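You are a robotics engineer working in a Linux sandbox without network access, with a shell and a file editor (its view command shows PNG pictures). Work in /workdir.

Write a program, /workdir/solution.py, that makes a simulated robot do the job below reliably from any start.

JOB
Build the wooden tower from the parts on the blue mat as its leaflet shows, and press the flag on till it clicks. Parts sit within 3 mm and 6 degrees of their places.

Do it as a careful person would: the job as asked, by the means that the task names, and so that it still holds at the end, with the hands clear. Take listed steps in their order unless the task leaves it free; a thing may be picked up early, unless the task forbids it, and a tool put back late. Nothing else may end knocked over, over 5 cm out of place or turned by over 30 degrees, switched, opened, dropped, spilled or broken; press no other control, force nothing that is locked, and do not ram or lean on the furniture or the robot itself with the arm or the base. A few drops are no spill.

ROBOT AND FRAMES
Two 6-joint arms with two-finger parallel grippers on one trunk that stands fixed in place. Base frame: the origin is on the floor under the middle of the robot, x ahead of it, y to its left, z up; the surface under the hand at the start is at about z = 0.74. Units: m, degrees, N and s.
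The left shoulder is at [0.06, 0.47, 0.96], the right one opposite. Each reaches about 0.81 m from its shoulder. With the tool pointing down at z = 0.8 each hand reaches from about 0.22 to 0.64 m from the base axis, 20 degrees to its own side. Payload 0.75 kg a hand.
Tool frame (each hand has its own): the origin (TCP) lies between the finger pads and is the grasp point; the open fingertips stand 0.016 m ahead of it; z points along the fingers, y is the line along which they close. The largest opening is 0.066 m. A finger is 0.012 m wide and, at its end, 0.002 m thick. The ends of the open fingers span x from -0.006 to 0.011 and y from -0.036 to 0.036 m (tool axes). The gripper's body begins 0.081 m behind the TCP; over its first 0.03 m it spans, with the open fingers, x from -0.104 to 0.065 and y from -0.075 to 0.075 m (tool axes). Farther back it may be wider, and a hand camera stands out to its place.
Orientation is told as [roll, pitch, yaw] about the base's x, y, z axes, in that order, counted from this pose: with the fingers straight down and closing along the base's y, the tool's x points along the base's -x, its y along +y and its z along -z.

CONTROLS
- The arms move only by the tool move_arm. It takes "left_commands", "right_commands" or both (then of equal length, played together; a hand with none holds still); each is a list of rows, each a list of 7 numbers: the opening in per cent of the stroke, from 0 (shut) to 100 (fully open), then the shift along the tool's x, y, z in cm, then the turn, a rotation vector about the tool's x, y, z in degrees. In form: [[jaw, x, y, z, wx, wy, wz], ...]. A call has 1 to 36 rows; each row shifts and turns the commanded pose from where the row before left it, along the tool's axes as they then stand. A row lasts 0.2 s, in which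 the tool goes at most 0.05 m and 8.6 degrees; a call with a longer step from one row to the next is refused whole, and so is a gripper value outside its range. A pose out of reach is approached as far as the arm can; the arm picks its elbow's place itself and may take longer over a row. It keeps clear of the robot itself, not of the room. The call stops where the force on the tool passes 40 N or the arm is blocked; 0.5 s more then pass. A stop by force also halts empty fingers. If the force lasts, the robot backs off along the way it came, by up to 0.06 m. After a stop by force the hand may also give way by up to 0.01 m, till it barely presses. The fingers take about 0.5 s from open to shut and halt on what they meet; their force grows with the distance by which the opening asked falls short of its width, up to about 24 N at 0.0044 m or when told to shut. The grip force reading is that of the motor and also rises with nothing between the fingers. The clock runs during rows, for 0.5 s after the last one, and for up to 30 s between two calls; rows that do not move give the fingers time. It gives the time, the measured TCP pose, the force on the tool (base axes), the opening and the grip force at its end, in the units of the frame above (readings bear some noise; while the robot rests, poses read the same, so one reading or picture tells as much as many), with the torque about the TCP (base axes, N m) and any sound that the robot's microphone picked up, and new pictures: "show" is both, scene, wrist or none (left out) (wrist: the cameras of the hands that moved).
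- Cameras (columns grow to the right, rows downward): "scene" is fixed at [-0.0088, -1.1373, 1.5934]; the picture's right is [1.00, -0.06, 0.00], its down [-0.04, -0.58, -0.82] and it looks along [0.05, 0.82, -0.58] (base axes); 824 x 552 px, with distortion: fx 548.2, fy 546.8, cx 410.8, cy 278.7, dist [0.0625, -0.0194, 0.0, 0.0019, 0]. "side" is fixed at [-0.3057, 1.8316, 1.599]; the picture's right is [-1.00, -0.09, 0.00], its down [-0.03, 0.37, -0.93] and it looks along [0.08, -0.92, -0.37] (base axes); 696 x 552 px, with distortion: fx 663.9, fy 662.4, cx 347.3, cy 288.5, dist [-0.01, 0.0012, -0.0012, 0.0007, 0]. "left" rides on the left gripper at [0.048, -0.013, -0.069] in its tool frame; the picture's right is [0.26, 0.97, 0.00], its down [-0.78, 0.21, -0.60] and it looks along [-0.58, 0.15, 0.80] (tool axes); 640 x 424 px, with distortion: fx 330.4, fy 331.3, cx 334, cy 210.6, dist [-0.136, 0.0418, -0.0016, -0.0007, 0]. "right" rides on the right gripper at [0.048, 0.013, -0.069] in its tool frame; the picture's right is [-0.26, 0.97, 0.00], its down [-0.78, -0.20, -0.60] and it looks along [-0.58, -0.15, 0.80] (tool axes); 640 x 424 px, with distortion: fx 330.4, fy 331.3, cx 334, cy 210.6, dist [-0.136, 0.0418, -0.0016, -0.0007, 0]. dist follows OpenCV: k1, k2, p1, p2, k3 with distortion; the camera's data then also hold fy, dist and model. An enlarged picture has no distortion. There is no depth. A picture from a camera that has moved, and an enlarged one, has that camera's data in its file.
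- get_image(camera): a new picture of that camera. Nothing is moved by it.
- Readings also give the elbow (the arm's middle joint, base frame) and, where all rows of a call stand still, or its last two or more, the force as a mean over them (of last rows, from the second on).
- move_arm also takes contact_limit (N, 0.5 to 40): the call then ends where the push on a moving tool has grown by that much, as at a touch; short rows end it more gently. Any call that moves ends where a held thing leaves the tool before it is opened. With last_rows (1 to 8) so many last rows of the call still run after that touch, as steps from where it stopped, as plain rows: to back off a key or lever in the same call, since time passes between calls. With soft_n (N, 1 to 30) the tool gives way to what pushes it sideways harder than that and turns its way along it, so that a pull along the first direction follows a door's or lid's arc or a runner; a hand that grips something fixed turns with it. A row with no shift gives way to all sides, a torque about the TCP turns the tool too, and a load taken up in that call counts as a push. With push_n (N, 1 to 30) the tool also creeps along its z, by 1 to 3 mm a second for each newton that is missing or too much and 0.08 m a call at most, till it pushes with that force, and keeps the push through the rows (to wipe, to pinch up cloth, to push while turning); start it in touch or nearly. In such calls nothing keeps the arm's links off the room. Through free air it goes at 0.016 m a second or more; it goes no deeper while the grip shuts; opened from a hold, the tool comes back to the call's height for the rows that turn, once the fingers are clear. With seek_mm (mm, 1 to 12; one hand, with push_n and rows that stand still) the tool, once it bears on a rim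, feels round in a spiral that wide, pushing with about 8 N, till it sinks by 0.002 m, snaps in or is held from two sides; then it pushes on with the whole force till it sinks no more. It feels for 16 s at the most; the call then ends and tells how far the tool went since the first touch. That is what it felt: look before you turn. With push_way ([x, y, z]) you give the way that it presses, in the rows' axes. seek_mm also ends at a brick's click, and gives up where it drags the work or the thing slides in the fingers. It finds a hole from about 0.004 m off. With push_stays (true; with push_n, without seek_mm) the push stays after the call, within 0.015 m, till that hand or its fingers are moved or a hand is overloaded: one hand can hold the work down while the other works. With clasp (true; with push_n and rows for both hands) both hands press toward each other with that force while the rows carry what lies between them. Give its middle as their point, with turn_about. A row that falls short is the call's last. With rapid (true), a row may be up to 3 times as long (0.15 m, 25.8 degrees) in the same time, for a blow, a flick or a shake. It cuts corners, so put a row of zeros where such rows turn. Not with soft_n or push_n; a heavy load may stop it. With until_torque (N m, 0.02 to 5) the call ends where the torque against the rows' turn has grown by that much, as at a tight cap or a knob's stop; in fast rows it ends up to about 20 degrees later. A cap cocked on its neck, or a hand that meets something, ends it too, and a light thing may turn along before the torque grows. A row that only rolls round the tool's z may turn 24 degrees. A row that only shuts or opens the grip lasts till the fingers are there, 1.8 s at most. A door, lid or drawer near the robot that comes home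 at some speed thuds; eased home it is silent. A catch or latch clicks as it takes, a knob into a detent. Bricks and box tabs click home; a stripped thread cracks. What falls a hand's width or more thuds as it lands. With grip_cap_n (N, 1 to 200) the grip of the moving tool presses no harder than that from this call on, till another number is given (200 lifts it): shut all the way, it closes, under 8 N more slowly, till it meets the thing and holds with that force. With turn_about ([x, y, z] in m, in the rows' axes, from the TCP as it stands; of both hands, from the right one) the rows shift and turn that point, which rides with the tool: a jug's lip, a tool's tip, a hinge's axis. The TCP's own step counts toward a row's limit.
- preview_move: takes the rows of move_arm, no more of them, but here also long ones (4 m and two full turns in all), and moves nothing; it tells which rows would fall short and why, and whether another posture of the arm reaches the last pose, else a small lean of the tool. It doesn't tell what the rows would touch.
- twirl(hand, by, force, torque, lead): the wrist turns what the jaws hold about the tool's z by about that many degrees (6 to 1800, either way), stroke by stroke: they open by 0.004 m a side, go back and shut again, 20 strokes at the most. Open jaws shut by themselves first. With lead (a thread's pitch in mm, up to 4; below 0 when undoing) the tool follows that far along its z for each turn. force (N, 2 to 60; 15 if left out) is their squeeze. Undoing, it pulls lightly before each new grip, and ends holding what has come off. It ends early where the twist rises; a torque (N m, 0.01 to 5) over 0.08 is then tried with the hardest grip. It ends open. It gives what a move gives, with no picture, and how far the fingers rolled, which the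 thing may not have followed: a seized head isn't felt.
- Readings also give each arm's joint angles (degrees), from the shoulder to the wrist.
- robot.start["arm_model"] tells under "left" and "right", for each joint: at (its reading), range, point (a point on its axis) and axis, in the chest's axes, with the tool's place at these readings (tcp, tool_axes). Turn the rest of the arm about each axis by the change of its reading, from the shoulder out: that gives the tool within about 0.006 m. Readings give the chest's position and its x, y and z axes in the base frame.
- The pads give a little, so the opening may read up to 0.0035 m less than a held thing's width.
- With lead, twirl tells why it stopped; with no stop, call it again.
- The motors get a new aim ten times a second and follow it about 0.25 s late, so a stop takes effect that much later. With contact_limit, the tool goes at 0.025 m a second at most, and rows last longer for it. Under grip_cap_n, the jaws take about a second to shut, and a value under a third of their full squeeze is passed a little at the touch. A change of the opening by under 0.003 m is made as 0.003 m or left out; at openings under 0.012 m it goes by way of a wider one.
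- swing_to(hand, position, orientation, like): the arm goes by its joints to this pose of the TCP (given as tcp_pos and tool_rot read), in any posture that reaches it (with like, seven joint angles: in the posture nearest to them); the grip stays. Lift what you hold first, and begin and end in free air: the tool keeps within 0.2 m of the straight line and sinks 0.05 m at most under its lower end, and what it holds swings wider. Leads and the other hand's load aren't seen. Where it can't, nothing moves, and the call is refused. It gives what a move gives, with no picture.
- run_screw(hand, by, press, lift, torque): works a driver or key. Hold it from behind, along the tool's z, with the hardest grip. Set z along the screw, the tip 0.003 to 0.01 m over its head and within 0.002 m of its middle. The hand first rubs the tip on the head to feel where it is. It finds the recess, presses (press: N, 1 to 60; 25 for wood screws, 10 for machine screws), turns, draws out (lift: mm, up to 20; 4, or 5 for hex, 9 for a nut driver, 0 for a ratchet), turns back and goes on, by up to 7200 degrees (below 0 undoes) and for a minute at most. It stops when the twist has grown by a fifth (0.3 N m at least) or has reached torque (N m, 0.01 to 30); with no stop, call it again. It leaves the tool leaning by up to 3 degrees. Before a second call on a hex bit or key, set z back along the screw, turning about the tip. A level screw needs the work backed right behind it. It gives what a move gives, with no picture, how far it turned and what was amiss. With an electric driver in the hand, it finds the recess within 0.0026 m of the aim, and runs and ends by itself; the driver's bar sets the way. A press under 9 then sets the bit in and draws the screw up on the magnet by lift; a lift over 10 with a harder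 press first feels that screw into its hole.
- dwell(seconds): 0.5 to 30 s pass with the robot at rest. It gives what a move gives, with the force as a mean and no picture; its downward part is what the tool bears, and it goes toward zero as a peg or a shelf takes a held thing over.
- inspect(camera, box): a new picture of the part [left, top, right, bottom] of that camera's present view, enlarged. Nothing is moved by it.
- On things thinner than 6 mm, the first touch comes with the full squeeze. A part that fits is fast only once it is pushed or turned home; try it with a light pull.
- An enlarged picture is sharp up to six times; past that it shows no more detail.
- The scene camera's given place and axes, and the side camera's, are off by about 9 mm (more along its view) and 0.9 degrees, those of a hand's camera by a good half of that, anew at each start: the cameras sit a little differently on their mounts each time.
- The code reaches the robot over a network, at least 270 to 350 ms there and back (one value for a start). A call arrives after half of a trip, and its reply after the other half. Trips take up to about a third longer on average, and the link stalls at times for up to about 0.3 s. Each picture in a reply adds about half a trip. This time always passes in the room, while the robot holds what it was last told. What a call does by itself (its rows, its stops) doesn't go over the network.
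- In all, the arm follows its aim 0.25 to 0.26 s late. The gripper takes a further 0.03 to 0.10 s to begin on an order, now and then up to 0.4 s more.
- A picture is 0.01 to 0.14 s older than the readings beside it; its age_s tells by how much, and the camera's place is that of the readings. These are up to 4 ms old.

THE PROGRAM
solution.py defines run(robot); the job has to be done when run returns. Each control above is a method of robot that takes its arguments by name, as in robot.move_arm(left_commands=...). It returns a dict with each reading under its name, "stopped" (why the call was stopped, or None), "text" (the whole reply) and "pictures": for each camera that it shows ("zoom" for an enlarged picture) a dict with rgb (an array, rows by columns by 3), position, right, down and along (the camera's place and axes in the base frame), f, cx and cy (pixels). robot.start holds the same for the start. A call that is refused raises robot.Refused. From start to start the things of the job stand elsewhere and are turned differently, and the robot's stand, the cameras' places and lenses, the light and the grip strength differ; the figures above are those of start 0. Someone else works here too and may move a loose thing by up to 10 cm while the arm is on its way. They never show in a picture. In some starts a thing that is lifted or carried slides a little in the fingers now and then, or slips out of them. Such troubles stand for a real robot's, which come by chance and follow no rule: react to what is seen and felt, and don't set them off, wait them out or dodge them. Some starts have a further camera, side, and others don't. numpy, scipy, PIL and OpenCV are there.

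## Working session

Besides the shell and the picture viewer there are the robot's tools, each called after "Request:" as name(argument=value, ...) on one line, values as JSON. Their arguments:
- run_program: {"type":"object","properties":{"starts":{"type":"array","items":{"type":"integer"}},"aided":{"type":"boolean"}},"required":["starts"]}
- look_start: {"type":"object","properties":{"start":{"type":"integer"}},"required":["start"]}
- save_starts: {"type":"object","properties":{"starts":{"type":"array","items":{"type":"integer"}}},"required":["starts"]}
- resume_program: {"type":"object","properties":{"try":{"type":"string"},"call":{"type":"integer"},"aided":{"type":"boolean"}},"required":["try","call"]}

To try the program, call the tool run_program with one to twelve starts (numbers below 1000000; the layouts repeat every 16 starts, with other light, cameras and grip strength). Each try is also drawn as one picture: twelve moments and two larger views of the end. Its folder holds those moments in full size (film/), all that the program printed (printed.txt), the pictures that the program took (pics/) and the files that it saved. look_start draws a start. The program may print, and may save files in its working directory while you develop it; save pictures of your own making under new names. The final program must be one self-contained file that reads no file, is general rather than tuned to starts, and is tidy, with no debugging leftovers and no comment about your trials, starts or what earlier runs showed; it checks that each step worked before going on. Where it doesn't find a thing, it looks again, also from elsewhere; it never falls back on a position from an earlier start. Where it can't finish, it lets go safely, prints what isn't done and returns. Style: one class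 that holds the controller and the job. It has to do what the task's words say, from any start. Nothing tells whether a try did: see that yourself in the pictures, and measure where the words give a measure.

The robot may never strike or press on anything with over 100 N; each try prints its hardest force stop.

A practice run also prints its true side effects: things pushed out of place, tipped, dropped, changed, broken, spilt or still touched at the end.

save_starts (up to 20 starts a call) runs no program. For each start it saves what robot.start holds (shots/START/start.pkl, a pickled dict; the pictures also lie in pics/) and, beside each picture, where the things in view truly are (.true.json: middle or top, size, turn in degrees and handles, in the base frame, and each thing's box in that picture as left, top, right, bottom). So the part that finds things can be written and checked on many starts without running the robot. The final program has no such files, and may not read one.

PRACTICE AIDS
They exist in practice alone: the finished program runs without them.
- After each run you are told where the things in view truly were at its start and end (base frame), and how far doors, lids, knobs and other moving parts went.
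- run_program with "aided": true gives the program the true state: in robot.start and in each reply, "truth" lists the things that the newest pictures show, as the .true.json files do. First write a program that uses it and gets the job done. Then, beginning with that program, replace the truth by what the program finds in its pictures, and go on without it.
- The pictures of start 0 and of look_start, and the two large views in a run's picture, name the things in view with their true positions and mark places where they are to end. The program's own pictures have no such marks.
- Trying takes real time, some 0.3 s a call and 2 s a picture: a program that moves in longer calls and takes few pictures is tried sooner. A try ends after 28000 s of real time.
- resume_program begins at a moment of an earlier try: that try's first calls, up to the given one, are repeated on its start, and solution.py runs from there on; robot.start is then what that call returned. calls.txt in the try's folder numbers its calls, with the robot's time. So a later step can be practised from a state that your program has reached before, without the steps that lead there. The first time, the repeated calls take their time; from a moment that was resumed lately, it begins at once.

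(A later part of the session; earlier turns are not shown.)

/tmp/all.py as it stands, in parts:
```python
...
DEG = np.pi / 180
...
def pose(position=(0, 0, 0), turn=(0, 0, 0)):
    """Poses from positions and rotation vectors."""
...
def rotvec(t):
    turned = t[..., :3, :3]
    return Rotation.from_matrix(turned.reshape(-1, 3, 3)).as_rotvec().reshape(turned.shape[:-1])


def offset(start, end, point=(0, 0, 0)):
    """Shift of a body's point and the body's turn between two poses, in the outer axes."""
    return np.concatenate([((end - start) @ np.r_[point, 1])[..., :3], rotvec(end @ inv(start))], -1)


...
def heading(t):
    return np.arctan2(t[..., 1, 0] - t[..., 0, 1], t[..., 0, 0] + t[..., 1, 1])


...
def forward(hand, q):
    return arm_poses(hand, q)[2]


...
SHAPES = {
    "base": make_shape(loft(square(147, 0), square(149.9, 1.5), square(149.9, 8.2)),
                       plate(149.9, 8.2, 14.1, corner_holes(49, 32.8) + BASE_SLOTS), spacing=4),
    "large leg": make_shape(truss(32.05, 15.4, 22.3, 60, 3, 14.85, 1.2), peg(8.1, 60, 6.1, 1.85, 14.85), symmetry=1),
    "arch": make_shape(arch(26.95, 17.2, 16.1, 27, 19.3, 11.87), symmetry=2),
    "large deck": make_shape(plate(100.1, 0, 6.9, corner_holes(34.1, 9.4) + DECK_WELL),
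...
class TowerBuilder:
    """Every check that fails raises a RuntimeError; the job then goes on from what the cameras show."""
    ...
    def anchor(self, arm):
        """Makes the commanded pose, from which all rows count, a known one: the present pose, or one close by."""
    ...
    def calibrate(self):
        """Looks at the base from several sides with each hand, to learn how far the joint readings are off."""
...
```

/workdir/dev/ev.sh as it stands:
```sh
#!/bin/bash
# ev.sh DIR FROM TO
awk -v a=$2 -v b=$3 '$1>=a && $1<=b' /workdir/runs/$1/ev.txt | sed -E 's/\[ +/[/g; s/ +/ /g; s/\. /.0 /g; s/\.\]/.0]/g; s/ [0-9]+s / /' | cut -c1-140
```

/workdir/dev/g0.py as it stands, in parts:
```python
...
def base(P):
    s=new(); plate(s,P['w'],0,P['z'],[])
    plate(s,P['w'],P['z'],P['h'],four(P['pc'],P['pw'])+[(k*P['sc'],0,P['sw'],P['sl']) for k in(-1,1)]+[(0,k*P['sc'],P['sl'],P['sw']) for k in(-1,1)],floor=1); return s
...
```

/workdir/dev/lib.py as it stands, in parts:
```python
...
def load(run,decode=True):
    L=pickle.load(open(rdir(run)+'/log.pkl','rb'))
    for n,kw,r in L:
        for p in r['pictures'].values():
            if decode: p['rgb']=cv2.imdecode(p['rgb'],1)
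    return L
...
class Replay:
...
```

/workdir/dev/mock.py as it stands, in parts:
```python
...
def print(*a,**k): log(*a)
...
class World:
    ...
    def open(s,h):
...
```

```bash
cd /workdir; cat src/f_look.py; cat dev/lib.py
```

```text
    # ------------------------------------------------------------ looking

    def view(self, arm, picture):
        tool = self.tool(arm)
        return make_view(picture, tool @ arm.mount, fingers_at(tool, arm.opening))

    def snapshot(self, arm):
        return self.robot.get_image(camera=arm.hand)["pictures"][arm.hand]

    def enlarge(self, arm, box):
        return self.view(arm, self.robot.inspect(camera=arm.hand, box=[round(v) for v in box])["pictures"]["zoom"])

    def zoom(self, arm, points, margin):
        """An enlarged view that holds the points and a margin round them."""
        lens = self.robot.start["pictures"][arm.hand]
        size, local = np.array(lens["rgb"].shape[1::-1]), apply(inv(self.tool(arm) @ arm.mount), points)
        rays = np.concatenate([(local[:, :2] + pad) / local[:, 2:].clip(20) for pad in (-margin, margin)])
        rays = rays.clip(-1.1, 1.1)
        bend = np.polyval([*lens["dist"][1::-1], 1], (rays ** 2).sum(1, keepdims=True))
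        pixels = (rays * bend * lens["f"] + [lens["cx"], lens["cy"]]).clip(0, size)
        half = size / 2 * max(*np.ptp(pixels, axis=0) / size, 1 / 6)
        middle = np.clip((pixels.min(0) + pixels.max(0)) / 2, half, size - half)
        return self.enlarge(arm, np.r_[middle - half, middle + half])

    def face(self, arm, target, distance, yaw=0, tilt=0):
        """Turns the camera to the target, with the tool as near to the wished yaw and tilt as can be.

        Tells whether there was a free place in reach for that.
        """
        yaws, tilts, sides = grid(np.arange(-90, 91, 15), np.arange(-20, 46, 5), np.arange(-30, 31, 10)).T * DEG
        ahead = apply(arm.mount, distance * SIGHT_LINE[None])[0]
        tools = pose(target) @ spin(Z, yaws) @ spin(Y, -tilts) @ spin(X, sides) @ POINTING_DOWN @ pose(-ahead)
        miss = rotvec(tools @ inv(spin(Z, yaw) @ spin(Y, -tilt) @ POINTING_DOWN))
        tools = tools[varied(np.linalg.norm(miss * [20, 20, 8], axis=1), self.setbacks).argsort()]
        arm.jaw, heights, joints = FULL_OPENING, self.airspace(), self.joints(arm, tools)
        for tool, q, slack in zip(tools, joints, joint_room(joints)):
            if slack > 4 * DEG and intrusion(heights, arm_points(arm.hand, q + arm.error, self.carried(arm))) < 0:
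                self.travel(arm, tool)
                return True
        return False

    # ------------------------------------------------------------ calibrating

    def find_mount(self, arm, pictures):
        """Finds where the camera sits on the hand, from the fingers in its pictures."""
        given, camera = self.robot.start["pictures"][arm.hand], np.eye(4)
        camera[:3] = np.c_[given["right"], given["down"], given["along"], np.array(given["position"]) * 1000]
        mount = inv(read_tool(self.robot.start, arm.hand)) @ pose(camera[:3, 3], rotvec(camera))
        view = make_view({**given, "rgb": np.mean([picture["rgb"] for picture in pictures], 0, "f4")}, mount)
        (far, far_at), (near, near_at) = fingers_at(np.eye(4), arm.opening)
        spread, attached = [5, 3.5, 5] + [0.4 * DEG] * 3, [(far, inv(near_at) @ far_at)]
        found = search(view, near, near_at, spread, attached=attached, tries=6)
        found = fit(view, near, near_at, spread, start=found.pose, attached=attached)
        arm.mount = near_at @ inv(found.pose) @ mount
        arm.lens = make_view(given, arm.mount)

    def first_sight(self, arm):
        """Finds the camera's mount, and the base, which may seem askew to an arm that is not calibrated."""
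        shape, pictures = SHAPES["base"], [self.robot.start["pictures"][arm.hand]]
        self.find_mount(arm, pictures)
        for x, y, yaw in ((540, -30, 0), (540, 0, 0.5), (560, 120, 0), (560, -160, 0), (420, 0, -0.5)):
            target = np.array([x, y, TABLE])
            self.face(arm, target, 440, yaw)
            pictures.append(self.snapshot(arm))
            if len(pictures) > 2:
                self.find_mount(arm, pictures)
                view = self.view(arm, pictures[-1])
                fits = [fit(view, shape, at, [20, 20, 20, 0.08, 0.08, 0.1], (5, 4, 3, 2, 1.5, 1, 1))
                        for at in candidates(view, shape, RESTS["base"][:1], target, 280, lambda spots: TABLE, 8)]
                found = max(fits, key=lambda f: f.score * (f.seen > 0.4))
                if found.score > 0.5:
                    return found
        raise RuntimeError("the base is nowhere to be seen")

    def adjust(self, sightings):
        """Finds the joint offsets, and the base's place, that best explain all sightings. Returns the misfit."""
        shape, start = SHAPES["base"], level(sightings[0].base)

        def unpack(x):
            return dict(zip(HANDS, x[:12].reshape(2, 6) * DEG)), start @ pose(x[12:15], x[15] * DEG * Z)

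        def misses(x):
            errors, base = unpack(x)
            return np.r_[np.ravel([s.weight @ offset(base, forward(s.hand, s.q + errors[s.hand]) @ s.seen, shape.centre)
                                   for s in sightings]), x / ([1, 1, 1, 3, 1.5, 3] * 2 + [99, 99, 0.7, 99])]

        result = least_squares(misses, np.zeros(16), loss="soft_l1", f_scale=2)
        errors, self.base.pose = unpack(result.x)
        for hand, arm in self.arms.items():
            arm.error = errors[hand]
        return result.cost / len(sightings)

    def calibrate(self):
        """Looks at the base from several sides with each hand, to learn how far the joint readings are off."""
        def add(arm, found):
            doubt = inv(found.information) + np.diag([0.7] * 3 + [0.2 * DEG] * 3) ** 2
            sightings.append(Record(hand=arm.hand, q=arm.q, base=found.pose, seen=inv(self.tool(arm)) @ found.pose,
                                    weight=inv(np.linalg.cholesky(doubt))))
            return self.adjust(sightings)

        shape, sightings = SHAPES["base"], []
        for arm, side in zip(self.arms.values(), (1, -1)):
            found = self.first_sight(arm)
            if sightings:
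                found.pose = turned_like(found.pose, self.base.pose)
            misfit = add(arm, found)
            for distance, yaw, tilt in CALIBRATION_VIEWS:
                if self.face(arm, self.base.pose[:3, 3], distance, side * yaw * DEG, tilt * DEG):
                    view = self.zoom(arm, apply(self.base.pose, shape.corners), 12)
                    found = search(view, shape, self.base.pose, [6, 6, 4, 0.015, 0.015, 0.03])
                    found = fit(view, shape, found.pose, [6, 6, 6, 0.03, 0.03, 0.03])
                    if found.score > 0.5:
                        misfit = add(arm, found)
        if misfit > 6 or min(sum(s.hand == hand for s in sightings) for hand in HANDS) < 4:
            raise RuntimeError("the sightings of the base do not agree")
import sys,glob,pickle,json,time,os,io,zlib,base64
sys.path.insert(0,'/workdir/dev')
_all='/tmp/all%d.py'%os.getpid() if os.environ.get('PAR') else '/tmp/all.py'
open(_all,'w').write(''.join(open(_f).read() for _f in sorted(glob.glob('/workdir/src/[a-z]_*.py')))); exec(compile(open(_all).read(),_all,'exec'))
from mont import mont
np.set_printoptions(precision=2,suppress=True,linewidth=200)
U=np.array([1,1,1,1/DEG,1/DEG,1/DEG])
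ALLSH={**SHAPES,'f-1':FINGERS[-1],'f1':FINGERS[1]}; SHID={id(v):k for k,v in ALLSH.items()}
class Upk(pickle.Unpickler):
    def persistent_load(s,k): return ALLSH[k]
def loads(b): return Upk(io.BytesIO(b)).load()
def draw(v,bodies,img=None,k=1,cover=(),col=None):
    img=cv2.resize(v.rgb,None,fx=k,fy=k,interpolation=cv2.INTER_CUBIC).clip(0,255).astype('u1') if img is None else img
    e=edge_points(v,list(bodies),list(cover))
    for p,a,K in zip((e.pixels+.5)*k-.5,e.normal,e.printed):
        t=np.array([a[1],-a[0]])*1.5
        cv2.line(img,tuple(((p-t)*16).astype(int)),tuple(((p+t)*16).astype(int)),col or [(0,255,255),(255,0,0)][int(K)],1,cv2.LINE_AA,4)
    return img
def campose(p):
    T=np.eye(4); T[:3,:3]=Rotation.from_matrix(np.c_[p['right'],p['down'],p['along']]).as_matrix(); T[:3,3]=np.array(p['position'])*1000; return T
def rdir(run):
    run=str(run)
    if os.path.isdir(run): return run
    n,_,s=run.partition('.'); return sorted(glob.glob('/workdir/runs/%03d_*%s'%(int(n),'start'+s if s else '')))[0]
def load(run,decode=True):
    L=pickle.load(open(rdir(run)+'/log.pkl','rb'))
    for n,kw,r in L:
        for p in r['pictures'].values():
            if decode: p['rgb']=cv2.imdecode(p['rgb'],1)
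    return L
class Dummy:
    class Refused(Exception): pass
    def __init__(s,L): s.start=L[0][2]
class Run:
    def __init__(s,run):
        s.dir=rdir(run); s.L=load(run,False); vars(s).update(loads(open(s.dir+'/dbg.pkl','rb').read()))
    def call(s,i): return s.L[i-s.first]
    def pic(s,i):
        p=dict(list(s.call(i)[2]['pictures'].values())[0]); p['rgb']=cv2.imdecode(p['rgb'],1); return p
    def view(s,k):
        f=s.fits[k]; v=Record(**vars(f.view)); v.filtered={}; v.rgb=make_view(s.pic(f.i),np.eye(4)).rgb; return v
    def parts(s,k):
        f=s.fits[k]; names=['cover','attached','tries'] if f.kind=='search' else ['disturbed','cover','enough'] if f.kind=='refit' else ['widths','start','cover','attached']
        kw={**dict(zip(names,f.a)),**f.k}; return f,kw
    def show(s,k,z=1,at=None):
        f,kw=s.parts(k); v=s.view(k); at=f.r.pose if at is None else at
        im=draw(v,[(f.shape,at)]+[(sh,at@t) for sh,t in kw.get('attached',())],k=z,cover=v.cover+list(kw.get('cover',())))
        cv2.putText(im,'#%d c%d %s %.2f'%(k,f.i,f.ctx,f.r.score),(5,20),0,.6,(255,255,0),2); return im
    def builder(s,k):
        b=TowerBuilder.__new__(TowerBuilder); vars(b).update(loads(zlib.decompress(s.check[k][1]))); b.robot=Dummy(s.L); return b
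def shots(L):
    out=[]; last=None
    for i,(n,kw,r) in enumerate(L):
        if 'left_tcp_pos' in r: last=r
        if n in('get_image','inspect') and kw['camera'] in HANDS:
            h=kw['camera']; out.append(Record(i=i,hand=h,q=read_joints(last,h),opening=last[h+'_width']*1000,pic=list(r['pictures'].values())[0],r=last))
    return out
class Halt(Exception): pass
class Replay:
    class Refused(Exception): pass
    def __init__(s,L,stop=10**9): s.L=L; s.start=L[0][2]; s.i=0; s.stop=stop
    def __getattr__(s,name):
        def call(**kw):
            s.i+=1
            if s.i>=s.stop: raise Halt
            assert s.L[s.i][0]==name,(s.i,name,s.L[s.i][0]); return s.L[s.i][2]
        return call
def calibrated(run):
    L=load(run); b=TowerBuilder(Replay(L))
    for a in b.arms.values(): b.anchor(a); a.parked=False
    b.calibrate(); return b,L
def scatter(x,y,c=None,xl=None,yl=None,title='',W=440,H=330,size=None):
    x,y=np.asarray(x,float),np.asarray(y,float); xl=xl or (x.min(),x.max()); yl=yl or (y.min(),y.max()); im=np.full((H,W,3),255,'u1')
    f=lambda a,b:(int((a-xl[0])/(xl[1]-xl[0])*(W-1)),int((yl[1]-b)/(yl[1]-yl[0])*(H-1)))
    def ticks(l):
        s=10**np.floor(np.log10((l[1]-l[0])/3)); s*=[1,2,5][int(((l[1]-l[0])/s>8))+int((l[1]-l[0])/s>16)]; return np.arange(np.ceil(l[0]/s),l[1]/s)*s
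    for t in ticks(xl): cv2.line(im,f(t,yl[0]),f(t,yl[1]),(215,)*3); cv2.putText(im,'%g'%round(t,3),(f(t,0)[0],H-4),0,.35,(0,0,0))
    for t in ticks(yl): cv2.line(im,f(xl[0],t),f(xl[1],t),(215,)*3); cv2.putText(im,'%g'%round(t,3),(2,f(0,t)[1]),0,.35,(0,0,0))
    for k,(a,b) in enumerate(zip(x,y)): cv2.circle(im,f(a,b),2 if size is None else int(size[k]),[(0,0,220),(220,0,0),(0,150,0),(0,0,0)][int(c[k]) if c is not None else 0],-1)
    cv2.putText(im,title,(40,14),0,.45,(0,0,0)); return im
```

```bash
cd /workdir; dev/ev.sh 028_start93 0 200 | cut -c1-170 | head -90
```

```text
0 CHECKPOINT 0 built 0 missing 
0 anchor left
1 -> 
1 anchor right
2 -> 
2 calibrate
32 RAISE RuntimeError('the sightings of the base do not agree')
32 CHECKPOINT 1 built 0 missing 
32 anchor left
33 -> 
33 anchor right
34 -> 
34 calibrate
64 RAISE RuntimeError('the sightings of the base do not agree')
64 CHECKPOINT 2 built 0 missing 
64 anchor left
65 -> 
65 anchor right
66 -> 
66 calibrate
96 RAISE RuntimeError('the sightings of the base do not agree')
96 CHECKPOINT 3 built 0 missing 
96 anchor left
97 -> 
97 anchor right
98 -> 
98 calibrate
128 RAISE RuntimeError('the sightings of the base do not agree')
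128 CHECKPOINT 4 built 0 missing 
128 anchor left
129 -> 
129 anchor right
130 -> 
130 calibrate
```

```bash
cd /workdir; cat src/i_job.py | sed -n '/def run/,$p' | head -20; grep -n "calibrate\|def attempt\|def persist" src/*.py; cat src/a_base.py | head -120
```

```text
def run(robot):
    TowerBuilder(robot).work()
src/e_ctrl.py:33:# The distances, yaws and tilts from which each hand looks at the base to calibrate itself.
src/f_look.py:58:        """Finds the camera's mount, and the base, which may seem askew to an arm that is not calibrated."""
src/f_look.py:93:    def calibrate(self):
src/i_job.py:281:        self.calibrate()
src/i_job.py:363:        def attempt(action, arm):
"""Builds the wooden tower on the blue mat, guided by the two hand cameras.

Lengths are in millimetres and angles in radians, except in the calls to the robot.
A pose is a 4 x 4 matrix. A part's own origin lies in the middle of its foot.
"""
import contextlib
import itertools
from types import SimpleNamespace as Record

import cv2
import numpy as np
from scipy.optimize import least_squares, lsq_linear
from scipy.spatial import ConvexHull
from scipy.spatial.transform import Rotation

DEG = np.pi / 180
X, Y, Z = np.eye(3)
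HANDS = ("left", "right")


# ---------------------------------------------------------------- poses

def unit(v):
    return v / (np.linalg.norm(v, axis=-1, keepdims=True) + 1e-12)


def pose(position=(0, 0, 0), turn=(0, 0, 0)):
    """Poses from positions and rotation vectors."""
    position, turn = np.asarray(position, float), np.asarray(turn, float)
    out = np.zeros(np.broadcast_shapes(position.shape, turn.shape)[:-1] + (4, 4))
    turned = Rotation.from_rotvec(turn.reshape(-1, 3)).as_matrix()
    out[..., :3, :3] = turned.reshape(turn.shape + (3,))
    out[..., :3, 3] = position
    out[..., 3, 3] = 1
    return out


def spin(axis, angle):
    return pose(turn=np.multiply.outer(angle, axis))


def inv(t):
    return np.linalg.inv(t)


def apply(t, points):
    return points @ np.swapaxes(t[..., :3, :3], -1, -2) + t[..., None, :3, 3]


def rotvec(t):
    turned = t[..., :3, :3]
    return Rotation.from_matrix(turned.reshape(-1, 3, 3)).as_rotvec().reshape(turned.shape[:-1])


def offset(start, end, point=(0, 0, 0)):
    """Shift of a body's point and the body's turn between two poses, in the outer axes."""
    return np.concatenate([((end - start) @ np.r_[point, 1])[..., :3], rotvec(end @ inv(start))], -1)


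def nudge(t, step, point=(0, 0, 0)):
    """The pose that lies by the given offset from t."""
    step, centre = np.asarray(step, float), (t @ np.r_[point, 1])[..., :3]
    return pose(centre + step[..., :3], step[..., 3:]) @ pose(-centre) @ t


def heading(t):
    return np.arctan2(t[..., 1, 0] - t[..., 0, 1], t[..., 0, 0] + t[..., 1, 1])


def grid(*axes):
    return np.stack(np.meshgrid(*axes, indexing="ij"), -1).reshape(-1, len(axes)).astype(float)


# ---------------------------------------------------------------- arm geometry

SHOULDER = {"left": np.array([60, 470, 960.0]), "right": np.array([60, -470, 960.0])}
JOINT_SIGN = {"left": np.array([-1, 1, 1, -1, 1, -1]), "right": np.ones(6)}
UPPER_ARM, FOREARM, HAND_LENGTH = np.array([60, 0, 300.0]), 300.0, 200.0
FULL_OPENING = 66.1
JOINT_LOW = np.array([-120, -70, 27, -125, 14, -170]) * DEG
JOINT_HIGH = np.array([120, 70, 160, 125, 121, 170]) * DEG
POINTING_DOWN = spin(Y, np.pi)


def arm_poses(hand, q):
    """Poses of the elbow, the wrist and the tool at the joint angles q."""
    q = np.moveaxis(q, -1, 0)
    elbow = pose(SHOULDER[hand]) @ spin(Z, q[0]) @ spin(Y, q[1]) @ pose(UPPER_ARM)
    wrist = elbow @ spin(Y, q[2] - np.pi / 2) @ pose(FOREARM * X) @ spin(X, q[3])
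    return elbow, wrist, wrist @ spin(Y, q[4]) @ spin(X, q[5]) @ pose(HAND_LENGTH * X, np.pi / 2 * Y)


def forward(hand, q):
    return arm_poses(hand, q)[2]


def jacobian(hand, q):
    return offset(forward(hand, q), forward(hand, q + 1e-6 * np.eye(6))).T / 1e-6


def backward(hand, tool):
    """Joint angles for tool poses, with the elbow up; the arm stretches toward what is too far."""
    x, y, z = np.moveaxis(tool[..., :3, 3] - HAND_LENGTH * tool[..., :3, 2] - SHOULDER[hand], -1, 0)
    upper, crank = np.linalg.norm(UPPER_ARM), np.arctan2(UPPER_ARM[0], UPPER_ARM[2])
    bend = np.arccos(np.clip((x * x + y * y + z * z - upper ** 2 - FOREARM ** 2) / (2 * upper * FOREARM), -1, 1))
    waist, elbow = np.arctan2(y, x), bend + crank
    lift = np.arctan2(np.hypot(x, y), z) - np.arctan2(FOREARM * np.sin(bend), upper + FOREARM * np.cos(bend)) - crank
    m = spin(Y, np.pi / 2 - lift - elbow) @ spin(Z, -waist) @ tool @ spin(Y, -np.pi / 2)
    return np.stack([waist, lift, elbow, np.arctan2(m[..., 1, 0], -m[..., 2, 0]),
                     np.arccos(np.clip(m[..., 0, 0], -1, 1)), np.arctan2(m[..., 0, 1], m[..., 0, 2])], -1)


def joint_room(q):
    """How far the joints are from the ends of their working ranges, and the hand's camera from the forearm."""
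    folded = JOINT_HIGH[4] - q[..., 4] + 25 * DEG * np.cos(q[..., 5])
    return np.minimum(np.minimum(q - JOINT_LOW, JOINT_HIGH - q).min(-1), folded)


def read_tool(reading, hand):
    turn = Rotation.from_euler("xyz", reading[hand + "_tool_rot"], degrees=True).as_rotvec()
```

```bash
cd /workdir; cat > dev/t_cal.py <<'E'
exec(open('/workdir/dev/lib.py').read())
run=sys.argv[1]
L=load(run); b=TowerBuilder(Replay(L))
_adj=TowerBuilder.adjust
S=[None]
def adj(s,sg):
    r=_adj(s,sg); S[0]=list(sg); return r
TowerBuilder.adjust=adj
for k in range(int(sys.argv[2]) if len(sys.argv)>2 else 1):
    for a in b.arms.values(): b.anchor(a); a.parked=False
    try: b.calibrate(); ok=True
    except RuntimeError as e: ok=False
    sg=S[0]
    print('attempt',k,ok,'misfit',_adj(b,sg),'base',b.base.pose[:3,3],heading(b.base.pose)/DEG)
    for h,a in b.arms.items(): print(h,a.error/DEG,'mount',a.mount[:3,3],rotvec(a.mount)/DEG)
    for s in sg:
        o=offset(b.base.pose,forward(s.hand,s.q+b.arms[s.hand].error)@s.seen,SHAPES['base'].centre)
        print(s.hand[0],o*U,s.weight@o)
    if ok: break
    b.setbacks+=1
E
python3 dev/t_cal.py 28.93 5; sed -n 270,410p src/i_job.py
```

```text
attempt 0 False misfit 8.164754694073572 base [573.07  -5.92 739.1 ] 5.8600985625157564
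left [ 0.43  0.38 -0.69 -1.07 -1.73 -0.3 ] mount [ 50.83 -13.66 -70.66] [-30.97 -24.24  71.95]
right [-0.07 -1.69  1.61 -1.44 -1.05 -2.04] mount [ 51.51  16.1  -65.88] [-25.83 -33.68 102.12]
l [-0.34  0.19  0.19 -0.22 -0.06 -0.06] [-0.39  0.25 -0.01 -0.54 -0.33 -0.03]
l [ 0.45 -0.38 -0.23 -0.03 -0.16 -0.02] [ 0.63 -0.54 -0.27 -0.07 -0.59 -0.09]
l [ 0.16  0.07  0.25  0.14  0.1  -0.05] [ 0.22  0.1   0.35  0.65  0.45 -0.2 ]
l [ 0.13  0.27 -0.02  0.03  0.05  0.02] [ 0.18  0.39 -0.02  0.12  0.22  0.1 ]
l [-0.66  0.12 -0.16 -0.01  0.   -0.01] [-0.93  0.17 -0.26 -0.03 -0.02 -0.04]
l [ 0.18 -0.18  0.13  0.11  0.01 -0.02] [ 0.26 -0.26  0.19  0.51  0.   -0.1 ]
r [ 1.14  0.27 -1.64  0.71 -0.25 -0.02] [ 1.35  0.25 -1.06  1.18  0.01 -0.66]
r [-1.62  0.95 -2.    0.5  -0.16 -0.03] [-2.29  1.37 -2.78  1.83 -0.45 -0.29]
r [-6.35  3.36  0.08  0.13  0.04  0.15] [-9.05  4.77  0.19  0.51  0.25  0.69]
r [ 5.23 -1.91 -0.02  0.47 -0.62  0.02] [ 7.41 -2.74  0.12  1.92 -2.69 -0.06]
r [ 8.5  -4.39  2.36  0.38 -0.78  0.19] [11.84 -6.21  3.86  2.   -3.2   0.9 ]
r [-0.54  0.28 -1.42  0.23  0.07 -0.03] [-0.77  0.4  -1.98  0.87  0.44 -0.22]
attempt 1 False misfit 7.101341039086198 base [573.8   -5.64 738.97] 5.900456572107317
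left [ 0.51  0.46 -0.82 -1.11 -1.68 -0.25] mount [ 50.79 -13.7  -70.63] [-30.98 -24.2   71.95]
right [-0.18 -1.69  1.59 -1.39 -1.14 -2.21] mount [ 51.44  16.07 -65.85] [-25.79 -33.63 102.14]
l [-1.08  0.18  0.19 -0.11  0.22 -0.05] [-1.16  0.29 -0.41 -0.24  0.39 -0.11]
l [ 0.87 -0.32  0.14 -0.01 -0.21  0.01] [ 1.22 -0.44  0.25  0.01 -0.81  0.01]
l [ 0.05  0.23  0.15  0.16  0.09 -0.04] [ 0.07  0.32  0.21  0.74  0.39 -0.15]
l [-0.07  0.28  0.13  0.01  0.09 -0.01] [-0.1   0.4   0.18  0.03  0.39 -0.07]
l [-0.32 -0.17  0.17 -0.03 -0.06 -0.06] [-0.44 -0.24  0.22 -0.12 -0.32 -0.28]
l [ 0.19 -0.06 -0.27  0.09  0.01 -0.01] [ 0.26 -0.09 -0.37  0.42  0.05 -0.05]
r [ 0.91  0.07 -1.42  0.78 -0.17  0.03] [ 1.08  0.01 -0.98  1.37  0.09 -0.51]
r [-1.59  0.51 -1.42  0.57 -0.18 -0.01] [-2.25  0.74 -2.    2.21 -0.55 -0.22]
r [-5.94  2.69 -0.01  0.19 -0.06  0.16] [-8.47  3.84  0.03  0.79 -0.24  0.77]
r [ 2.49 -0.31 -0.1   0.48 -0.23  0.03] [ 3.54 -0.44 -0.09  2.03 -0.97 -0.03]
r [ 8.56 -5.06  2.39  0.4  -0.75  0.18] [11.93 -7.16  3.9   2.1  -3.06  0.86]
r [-0.33 -0.06 -1.51  0.29  0.04 -0.02] [-0.47 -0.09 -2.11  1.11  0.35 -0.21]
attempt 2 False misfit 7.009065379842618 base [572.69  -5.77 739.22] 5.972294245061482
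left [ 0.4   0.2  -0.4  -1.06 -1.9  -0.46] mount [ 50.79 -13.68 -70.63] [-30.97 -24.2   71.97]
right [-0.09 -1.91  1.92 -1.41 -1.2  -2.19] mount [ 51.41  16.07 -65.82] [-25.78 -33.62 102.15]
l [ 0.38  0.07 -0.07 -0.56 -0.16 -0.09] [ 0.46  0.11  0.12 -1.08 -0.23  0.1 ]
l [-0.25  0.01 -0.48  0.07 -0.03 -0.05] [-0.35  0.02 -0.67  0.36 -0.08 -0.26]
l [0.11 0.03 0.44 0.13 0.15 0.01] [0.16 0.05 0.62 0.59 0.64 0.11]
l [ 0.13  0.01  0.34 -0.02  0.05 -0.02] [ 0.19  0.01  0.47 -0.11  0.24 -0.1 ]
l [-0.43 -0.01  0.   -0.08 -0.04 -0.06] [-0.6  -0.01 -0.02 -0.36 -0.19 -0.23]
l [ 0.15 -0.01 -0.29  0.04  0.08  0.  ] [ 0.21 -0.01 -0.4   0.21  0.39  0.01]
r [ 0.99  0.13 -1.41  0.73 -0.2  -0.01] [ 1.17  0.07 -0.93  1.27  0.02 -0.67]
r [-1.66  0.45 -1.94  0.47 -0.09 -0.06] [-2.35  0.66 -2.73  1.74 -0.18 -0.45]
r [-6.39  2.59  0.08  0.08 -0.02  0.14] [-9.1   3.7   0.16  0.31 -0.04  0.67]
r [ 2.64 -0.43  0.04  0.51 -0.37  0.04] [ 3.74 -0.62  0.12  2.08 -1.61  0.03]
r [ 8.4  -4.6   2.12  0.43 -0.7   0.2 ] [11.69 -6.51  3.53  2.25 -2.81  0.94]
r [-0.37  0.09 -1.4   0.22  0.08 -0.01] [-0.53  0.13 -1.96  0.83  0.5  -0.14]
attempt 3 False misfit 6.155409581789743 base [572.83  -6.08 739.25] 5.9995791372962035
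left [ 0.38  0.28 -0.53 -1.04 -1.82 -0.57] mount [ 50.84 -13.61 -70.67] [-30.95 -24.25  71.98]
right [-0.14 -1.66  1.45 -1.39 -0.84 -2.19] mount [ 51.61  16.01 -65.89] [-25.92 -33.69 102.08]
l [ 0.26 -0.22 -0.49 -0.39 -0.47 -0.12] [ 0.33 -0.3  -0.33 -0.6  -0.89 -0.28]
l [ 0.7  -0.17 -0.49 -0.06 -0.12 -0.02] [ 0.99 -0.23 -0.62 -0.13 -0.36 -0.12]
l [ 0.11  0.11 -0.03  0.08  0.13  0.02] [ 0.15  0.16 -0.04  0.36  0.58  0.1 ]
l [-0.13  0.23  0.31 -0.02  0.1   0.03] [-0.19  0.33  0.43 -0.11  0.45  0.13]
l [-0.51  0.27  0.21 -0.02 -0.08 -0.02] [-0.72  0.39  0.28 -0.09 -0.4  -0.11]
l [-0.14 -0.18  0.03  0.11  0.16 -0.04] [-0.19 -0.25  0.05  0.48  0.69 -0.16]
r [ 0.83 -0.12 -1.5   0.72 -0.05  0.01] [ 0.98 -0.26 -1.12  1.26  0.48 -0.59]
r [-1.48  1.02 -1.62  0.52 -0.17  0.01] [-2.09  1.47 -2.25  1.96 -0.48 -0.1 ]
r [-3.34  3.17 -0.02  0.26 -0.04  0.22] [-4.75  4.53 -0.    1.17 -0.13  1.01]
r [ 3.21 -0.4   0.19  0.47 -0.41  0.01] [ 4.56 -0.59  0.35  1.91 -1.77 -0.14]
r [ 7.85 -4.8   1.79  0.16 -0.49  0.06] [10.96 -6.8   2.98  0.94 -1.88  0.38]
r [-0.49 -0.14 -1.3   0.19  0.13 -0.02] [-0.69 -0.19 -1.83  0.74  0.68 -0.15]
attempt 4 True misfit 0.4331140724583085 base [569.51  -9.46 740.12] 5.384910052820894
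left [ 0.05  0.22 -0.57 -1.13 -1.73 -0.21] mount [ 50.81 -13.64 -70.72] [-30.94 -24.22  71.97]
right [ 0.04  0.02 -0.02 -1.16 -0.92 -0.18] mount [ 56.73  13.39 -78.79] [-25.52 -33.59 100.6 ]
l [-0.77  0.11  0.7  -0.14  0.26 -0.04] [-0.82  0.19  0.31 -0.3   0.52 -0.01]
l [ 0.72 -0.34 -0.18 -0.03 -0.17 -0.07] [ 1.02 -0.48 -0.18 -0.03 -0.62 -0.35]
l [ 0.27  0.08  0.3   0.1   0.07 -0.02] [ 0.39  0.12  0.42  0.46  0.29 -0.06]
l [-0.09 -0.06  0.25 -0.01  0.06 -0.02] [-0.13 -0.08  0.35 -0.07  0.25 -0.09]
l [-0.4  -0.18  0.13 -0.03  0.   -0.01] [-0.57 -0.26  0.17 -0.13 -0.   -0.03]
l [-0.2   0.5  -0.53  0.14  0.08  0.02] [-0.28  0.71 -0.75  0.64  0.35  0.09]
r [-0.22 -0.12  0.65  0.23  0.16  0.03] [-0.26 -0.14  0.53  0.61  0.2  -0.1 ]
r [ 0.12  0.   -0.17  0.02 -0.03  0.05] [ 0.17 -0.   -0.22  0.06 -0.12  0.24]
r [-0.03 -0.05  0.07 -0.04  0.06  0.04] [-0.04 -0.07  0.09 -0.17  0.26  0.18]
r [ 0.06 -0.16  0.19  0.05  0.03  0.01] [ 0.08 -0.23  0.27  0.21  0.14  0.01]
r [-0.05 -0.03  0.13  0.06 -0.01 -0.01] [-0.07 -0.04  0.18  0.27 -0.07 -0.08]
r [-0.07  0.19 -0.59  0.08  0.03  0.04] [-0.1   0.27 -0.82  0.29  0.19  0.18]
            self.pinch_and_press(arm, at, pinch, askew if abs(askew) > 2 * DEG else 0)
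            if not self.clicked:
                raise RuntimeError("the flag does not click")

    # ------------------------------------------------------------ the job

    def prepare(self):
        """Calibrates the arms, and finds the base, the parts and the mat."""
        for arm in self.arms.values():
            self.anchor(arm)
            arm.parked = False
        self.calibrate()
        self.survey(WIDE_STATIONS, 450, -0.25, LAID_OUT)
        self.survey(CLOSE_STATIONS, 380, 0.3, LAID_OUT)
        self.find_missing()
        self.map_mat()

    def move_away(self, part, reserved=False):
        """Carries a part that is in the way to a free place."""
        plan = self.plan_carry([part], self.stops(part, onward_rests(part.name, part.pose), reserved))
        self.pick(plan)
        self.set_down(plan.arm, plan.goal)

    def build_on(self, step, parts):
        """Carries one of the parts to a free seat of the step, or to a stop on the way."""
        taken = [part.seat[:3, 3] for part in self.built()]
        turns = SHAPES[step.name].alike if len(step.seats) > 1 else QUARTER_TURNS
        free = [seat for seat in step.seats if not any(np.allclose(seat[:3, 3], at) for at in taken)]
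        seats = np.concatenate([seat @ turns for seat in free])
        plan = self.plan_carry(parts, self.base.pose @ seats, HOLE_YAWS if step.name == "dome" else ())
        self.pick(plan)
        if not plan.last:
            return self.set_down(plan.arm, plan.goal)
        if step.name == "dome":
            self.find_hole(plan.arm)
        self.seat(plan.arm, step, seats)

    def carry_on(self):
        """Makes the next carry: clears the tower, brings the base within reach, or follows the leaflet."""
        step = next(step for step in LEAFLET if step.name in self.unbuilt())
        if self.site is None:
            self.site = self.choose_site()
        off_site = len(self.built()) < 8 and (abs(offset(self.base.pose, self.site)) > [15] * 3 + [0.15] * 3).any()
        topmost, due = self.perched()[:1], [part for part in self.loose() if part.name == step.name]
        if topmost and (off_site or topmost[0].name != step.name):
            self.move_away(topmost[0])
        elif off_site:
            swept, in_the_way = self.corridor(self.site)
            if in_the_way:
                self.move_away(in_the_way[0], swept)
            else:
                self.slide_base()
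        elif due:
            self.build_on(step, topmost or due)
        else:
            self.find_missing(thorough=True)
            if not any(part.name == step.name for part in self.loose()):
                raise LookupError(f"a {step.name} is nowhere to be seen")

    def advance(self):
        """Does the one thing that is due next. Tells whether there was any."""
        holder = next((arm for arm in self.arms.values() if arm.held), None)
        if holder:
            self.put_aside(holder)
        elif self.mat is None:
            self.prepare()
        elif self.base_lost:
            self.find_base()
        elif self.audit_due and self.built():
            self.audit()
        elif self.clicked:
            return False
        elif self.search_due:
            self.find_missing()
        elif self.unbuilt():
            self.carry_on()
        else:
            self.press_flag()
        return True

    def build(self):
        for _ in range(MOST_ACTIONS):
            try:
                if not self.advance():
                    return
            except (RuntimeError, self.robot.Refused) as setback:
                print("Setback:", setback)
                self.setbacks, self.audit_due = self.setbacks + 1, True
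                if self.setbacks > MOST_SETBACKS:
                    raise

    def clear_hands(self):
        """Sets down what is still held, and parks both arms."""
        def attempt(action, arm):
            try:
                action(arm)
            except Exception as trouble:
                print(f"While clearing the {arm.hand} hand:", trouble)

        for arm in self.arms.values():
            for action in (self.put_aside, self.put_aside, self.let_go):
                if arm.held:
                    attempt(action, arm)
            if not arm.parked:
                attempt(self.park, arm)

    def work(self):
        """Does the job. Where it cannot be finished, lets go safely and tells what is left."""
        try:
            self.build()
        except Exception as trouble:
            print("Stopped:", trouble)
        self.clear_hands()
        if self.unbuilt():
            print("Not in the tower:", ", ".join(self.unbuilt()))
        elif not self.clicked:
            print("The tower is built, but the flag has not clicked home.")
        elif self.audit_due:
            print("The flag has clicked home, but the last check of the tower is not done.")
        else:
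            print("The tower is built and the flag has clicked home.")


def run(robot):
    TowerBuilder(robot).work()
```

```bash
cd /workdir; sed -n '/^def fit/,/^def refit/p' src/c_vision.py; ls runs | tail -60 | tr '\n' ' '; ls runs/027_*start76 runs/027_*start76/pics | head -30; nproc
```

```text
def fit(view, shape, guess, spread, widths=(3, 2, 1.4, 1, 1), start=None, cover=(), attached=()):
    """Lays a shape's edges, and those of the bodies attached to it, onto the picture's.

    The result holds the pose, the share of the visible edges that were found (score),
    the share of its near side that is visible (seen) and the weight of the evidence (information).
    """
    at, prior = guess if start is None else start, np.diag(np.asarray(spread, float) ** -2)
    for width in widths:
        bodies = [(shape, at)] + [(s, at @ t) for s, t in attached]
        edges = edge_points(view, bodies, view.cover + list(cover))
        if len(edges.points) < 8:
            return Record(pose=at, score=0.0, seen=0, information=0 * prior)
        offers = edge_offers(view, edges, 3 * width)
        slope = np.c_[edges.slope, np.cross(edges.points - centre_of(shape, at), edges.slope)]
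        pull, step = prior @ offset(at, guess, shape.centre), np.zeros(6)
        for _ in range(5):
            offsets, belief = agree(*offers, slope @ step, width)
            weighted = slope.T * belief * edges.weight * 0.4 / width ** 2
            step = np.linalg.solve(weighted @ slope + prior, weighted @ offsets + pull)
        at = nudge(at, step, shape.centre)
    score = np.average(agree(*offers, slope @ step, 1.0)[1], weights=edges.weight)
    showing = ~hidden(edge_points(view, bodies).points, view.eye, bodies)
    return Record(pose=at, score=score, seen=len(slope) / showing.sum(), information=weighted @ slope)


def edge_likeness(view, slack):
    """For eight directions, how much each pixel looks like lying within slack of such an edge."""
    if ("likeness", slack) not in view.filtered:
        gx, gy, _ = derivatives(view, 1.2)
        covered = cv2.dilate(silhouette(view, view.cover), np.ones((9, 9))) > 0
        layers = []
        for a, b in zip(np.cos(np.arange(8) * np.pi / 8).tolist(), np.sin(np.arange(8) * np.pi / 8).tolist()):
            edge = (np.linalg.norm(gx * a + gy * b, axis=2) - 2 * np.linalg.norm(gy * a - gx * b, axis=2)).clip(0) ** 2
            edge = cv2.dilate(edge / (edge + 0.03 ** 2), cv2.getStructuringElement(cv2.MORPH_ELLIPSE, (slack | 1,) * 2))
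            layers.append(np.where(covered, 0.2, cv2.GaussianBlur(edge, (0, 0), slack / 2.5)))
        view.filtered["likeness", slack] = np.pad(layers, ((0, 0), (1, 1), (1, 1)), constant_values=0.2)
    return view.filtered["likeness", slack]


def rate(view, edges, shifts, slack, motion=np.eye(4)):
    """A quick score of edge points that are moved by a pose and then by each of many small shifts."""
    if not len(edges.points):
        return np.zeros(len(shifts))
    some = np.linspace(0, len(edges.points) - 1, min(90, len(edges.points))).astype(int)
    pixels, local = project(view, apply(motion, edges.points[some] + [0 * edges.along[some], edges.along[some]]))
    run = pixels[1] - pixels[0]
    layer = np.round(np.arctan2(-run[:, 0], run[:, 1]) * 8 / np.pi).astype(np.int32) % 8
    x, y, z = local[0].T[:, None].astype("f4") + (shifts @ view.camera[:3, :3]).T[..., None].astype("f4")
    column, row = ((v / z * float(view.focal) + float(mid + 1.5)).astype(np.int32).clip(0, int(size) + 1)
                   for v, mid, size in zip((x, y), view.middle, view.size))
    layers = edge_likeness(view, slack)
    return layers.take((layer * layers.shape[1] + row) * layers.shape[2] + column).mean(1)


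def search(view, shape, guess, spread, cover=(), attached=(), tries=3):
    """Like fit, for a guess that may be too far off for the nearest edges to be the right ones."""
    scale = pixels_per_mm(view, centre_of(shape, guess))
    pitch = np.clip(max(spread[:3]) / 3, 3 / scale, 10 / scale)

    def around(deviations, step):
        steps = grid(*(np.arange(-n, n + 1) for n in (2.5 * np.array(deviations) / step).astype(int))) * step
        steps = steps[np.linalg.norm(steps / deviations, axis=1) < 2.8]
        return steps, 0.005 * ((steps / deviations) ** 2).sum(1)

    (shifts, shift_cost), found = around(spread[:3], pitch), []
    edges = edge_points(view, [(shape, guess)] + [(s, guess @ t) for s, t in attached], list(cover))
    for turn, turn_cost in zip(*around(spread[3:], max(2 * pitch / shape.radius, max(spread[3:]) / 4))):
        at = nudge(guess, np.r_[0, 0, 0, turn], shape.centre)
        scores = rate(view, edges, shifts, int(np.ceil(pitch * scale / 2) * 2 - 1), at @ inv(guess)) - shift_cost
        found += [(scores[k] - turn_cost, shifts[k], at) for k in np.argsort(-scores)[:tries]]
    starts = [guess] + [pose(shift) @ at for _, shift, at in sorted(found, key=lambda entry: -entry[0])[:tries]]
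    widths = np.geomspace(max(2.0, 0.5 * pitch * scale), 1, 5)
    return max((fit(view, shape, guess, spread, widths, at, cover, attached) for at in starts), key=lambda f: f.score)


def refit(view, shape, guess, usual, disturbed, cover, enough):
022_start32 022_start33 022_start34 022_start35 022_start36 022_start37 022_start38 022_start39 022_start40 022_start41 022_start43 022_start47 023_start47 024_start47 025_start49 025_start50 025_start52 025_start54 025_start56 025_start57 025_start58 025_start59 025_start60 025_start61 025_start62 025_start63 026_start64 026_start65 026_start66 026_start67 026_start68 026_start69 026_start70 026_start71 026_start72 026_start73 026_start74 026_start75 027_start76 027_start77 027_start78 027_start79 027_start80 027_start81 027_start82 027_start83 027_start84 027_start85 027_start86 027_start87 028_start88 028_start89 028_start90 028_start91 028_start92 028_start93 028_start94 028_start95 028_start96 028_start97 runs/027_start76:
calls.txt
film
film.png
pics
printed.txt
solution.py

runs/027_start76/pics:
000_left.json
000_left.png
000_right.json
000_right.png
000_scene.json
000_scene.png
000_side.json
000_side.png
006_left.json
006_left.png
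009_left.json
009_left.png
012_zoom.json
012_zoom.png
014_zoom.json
014_zoom.png
017_zoom.json
017_zoom.png
019_zoom.json
019_zoom.png
022_zoom.json
2
```

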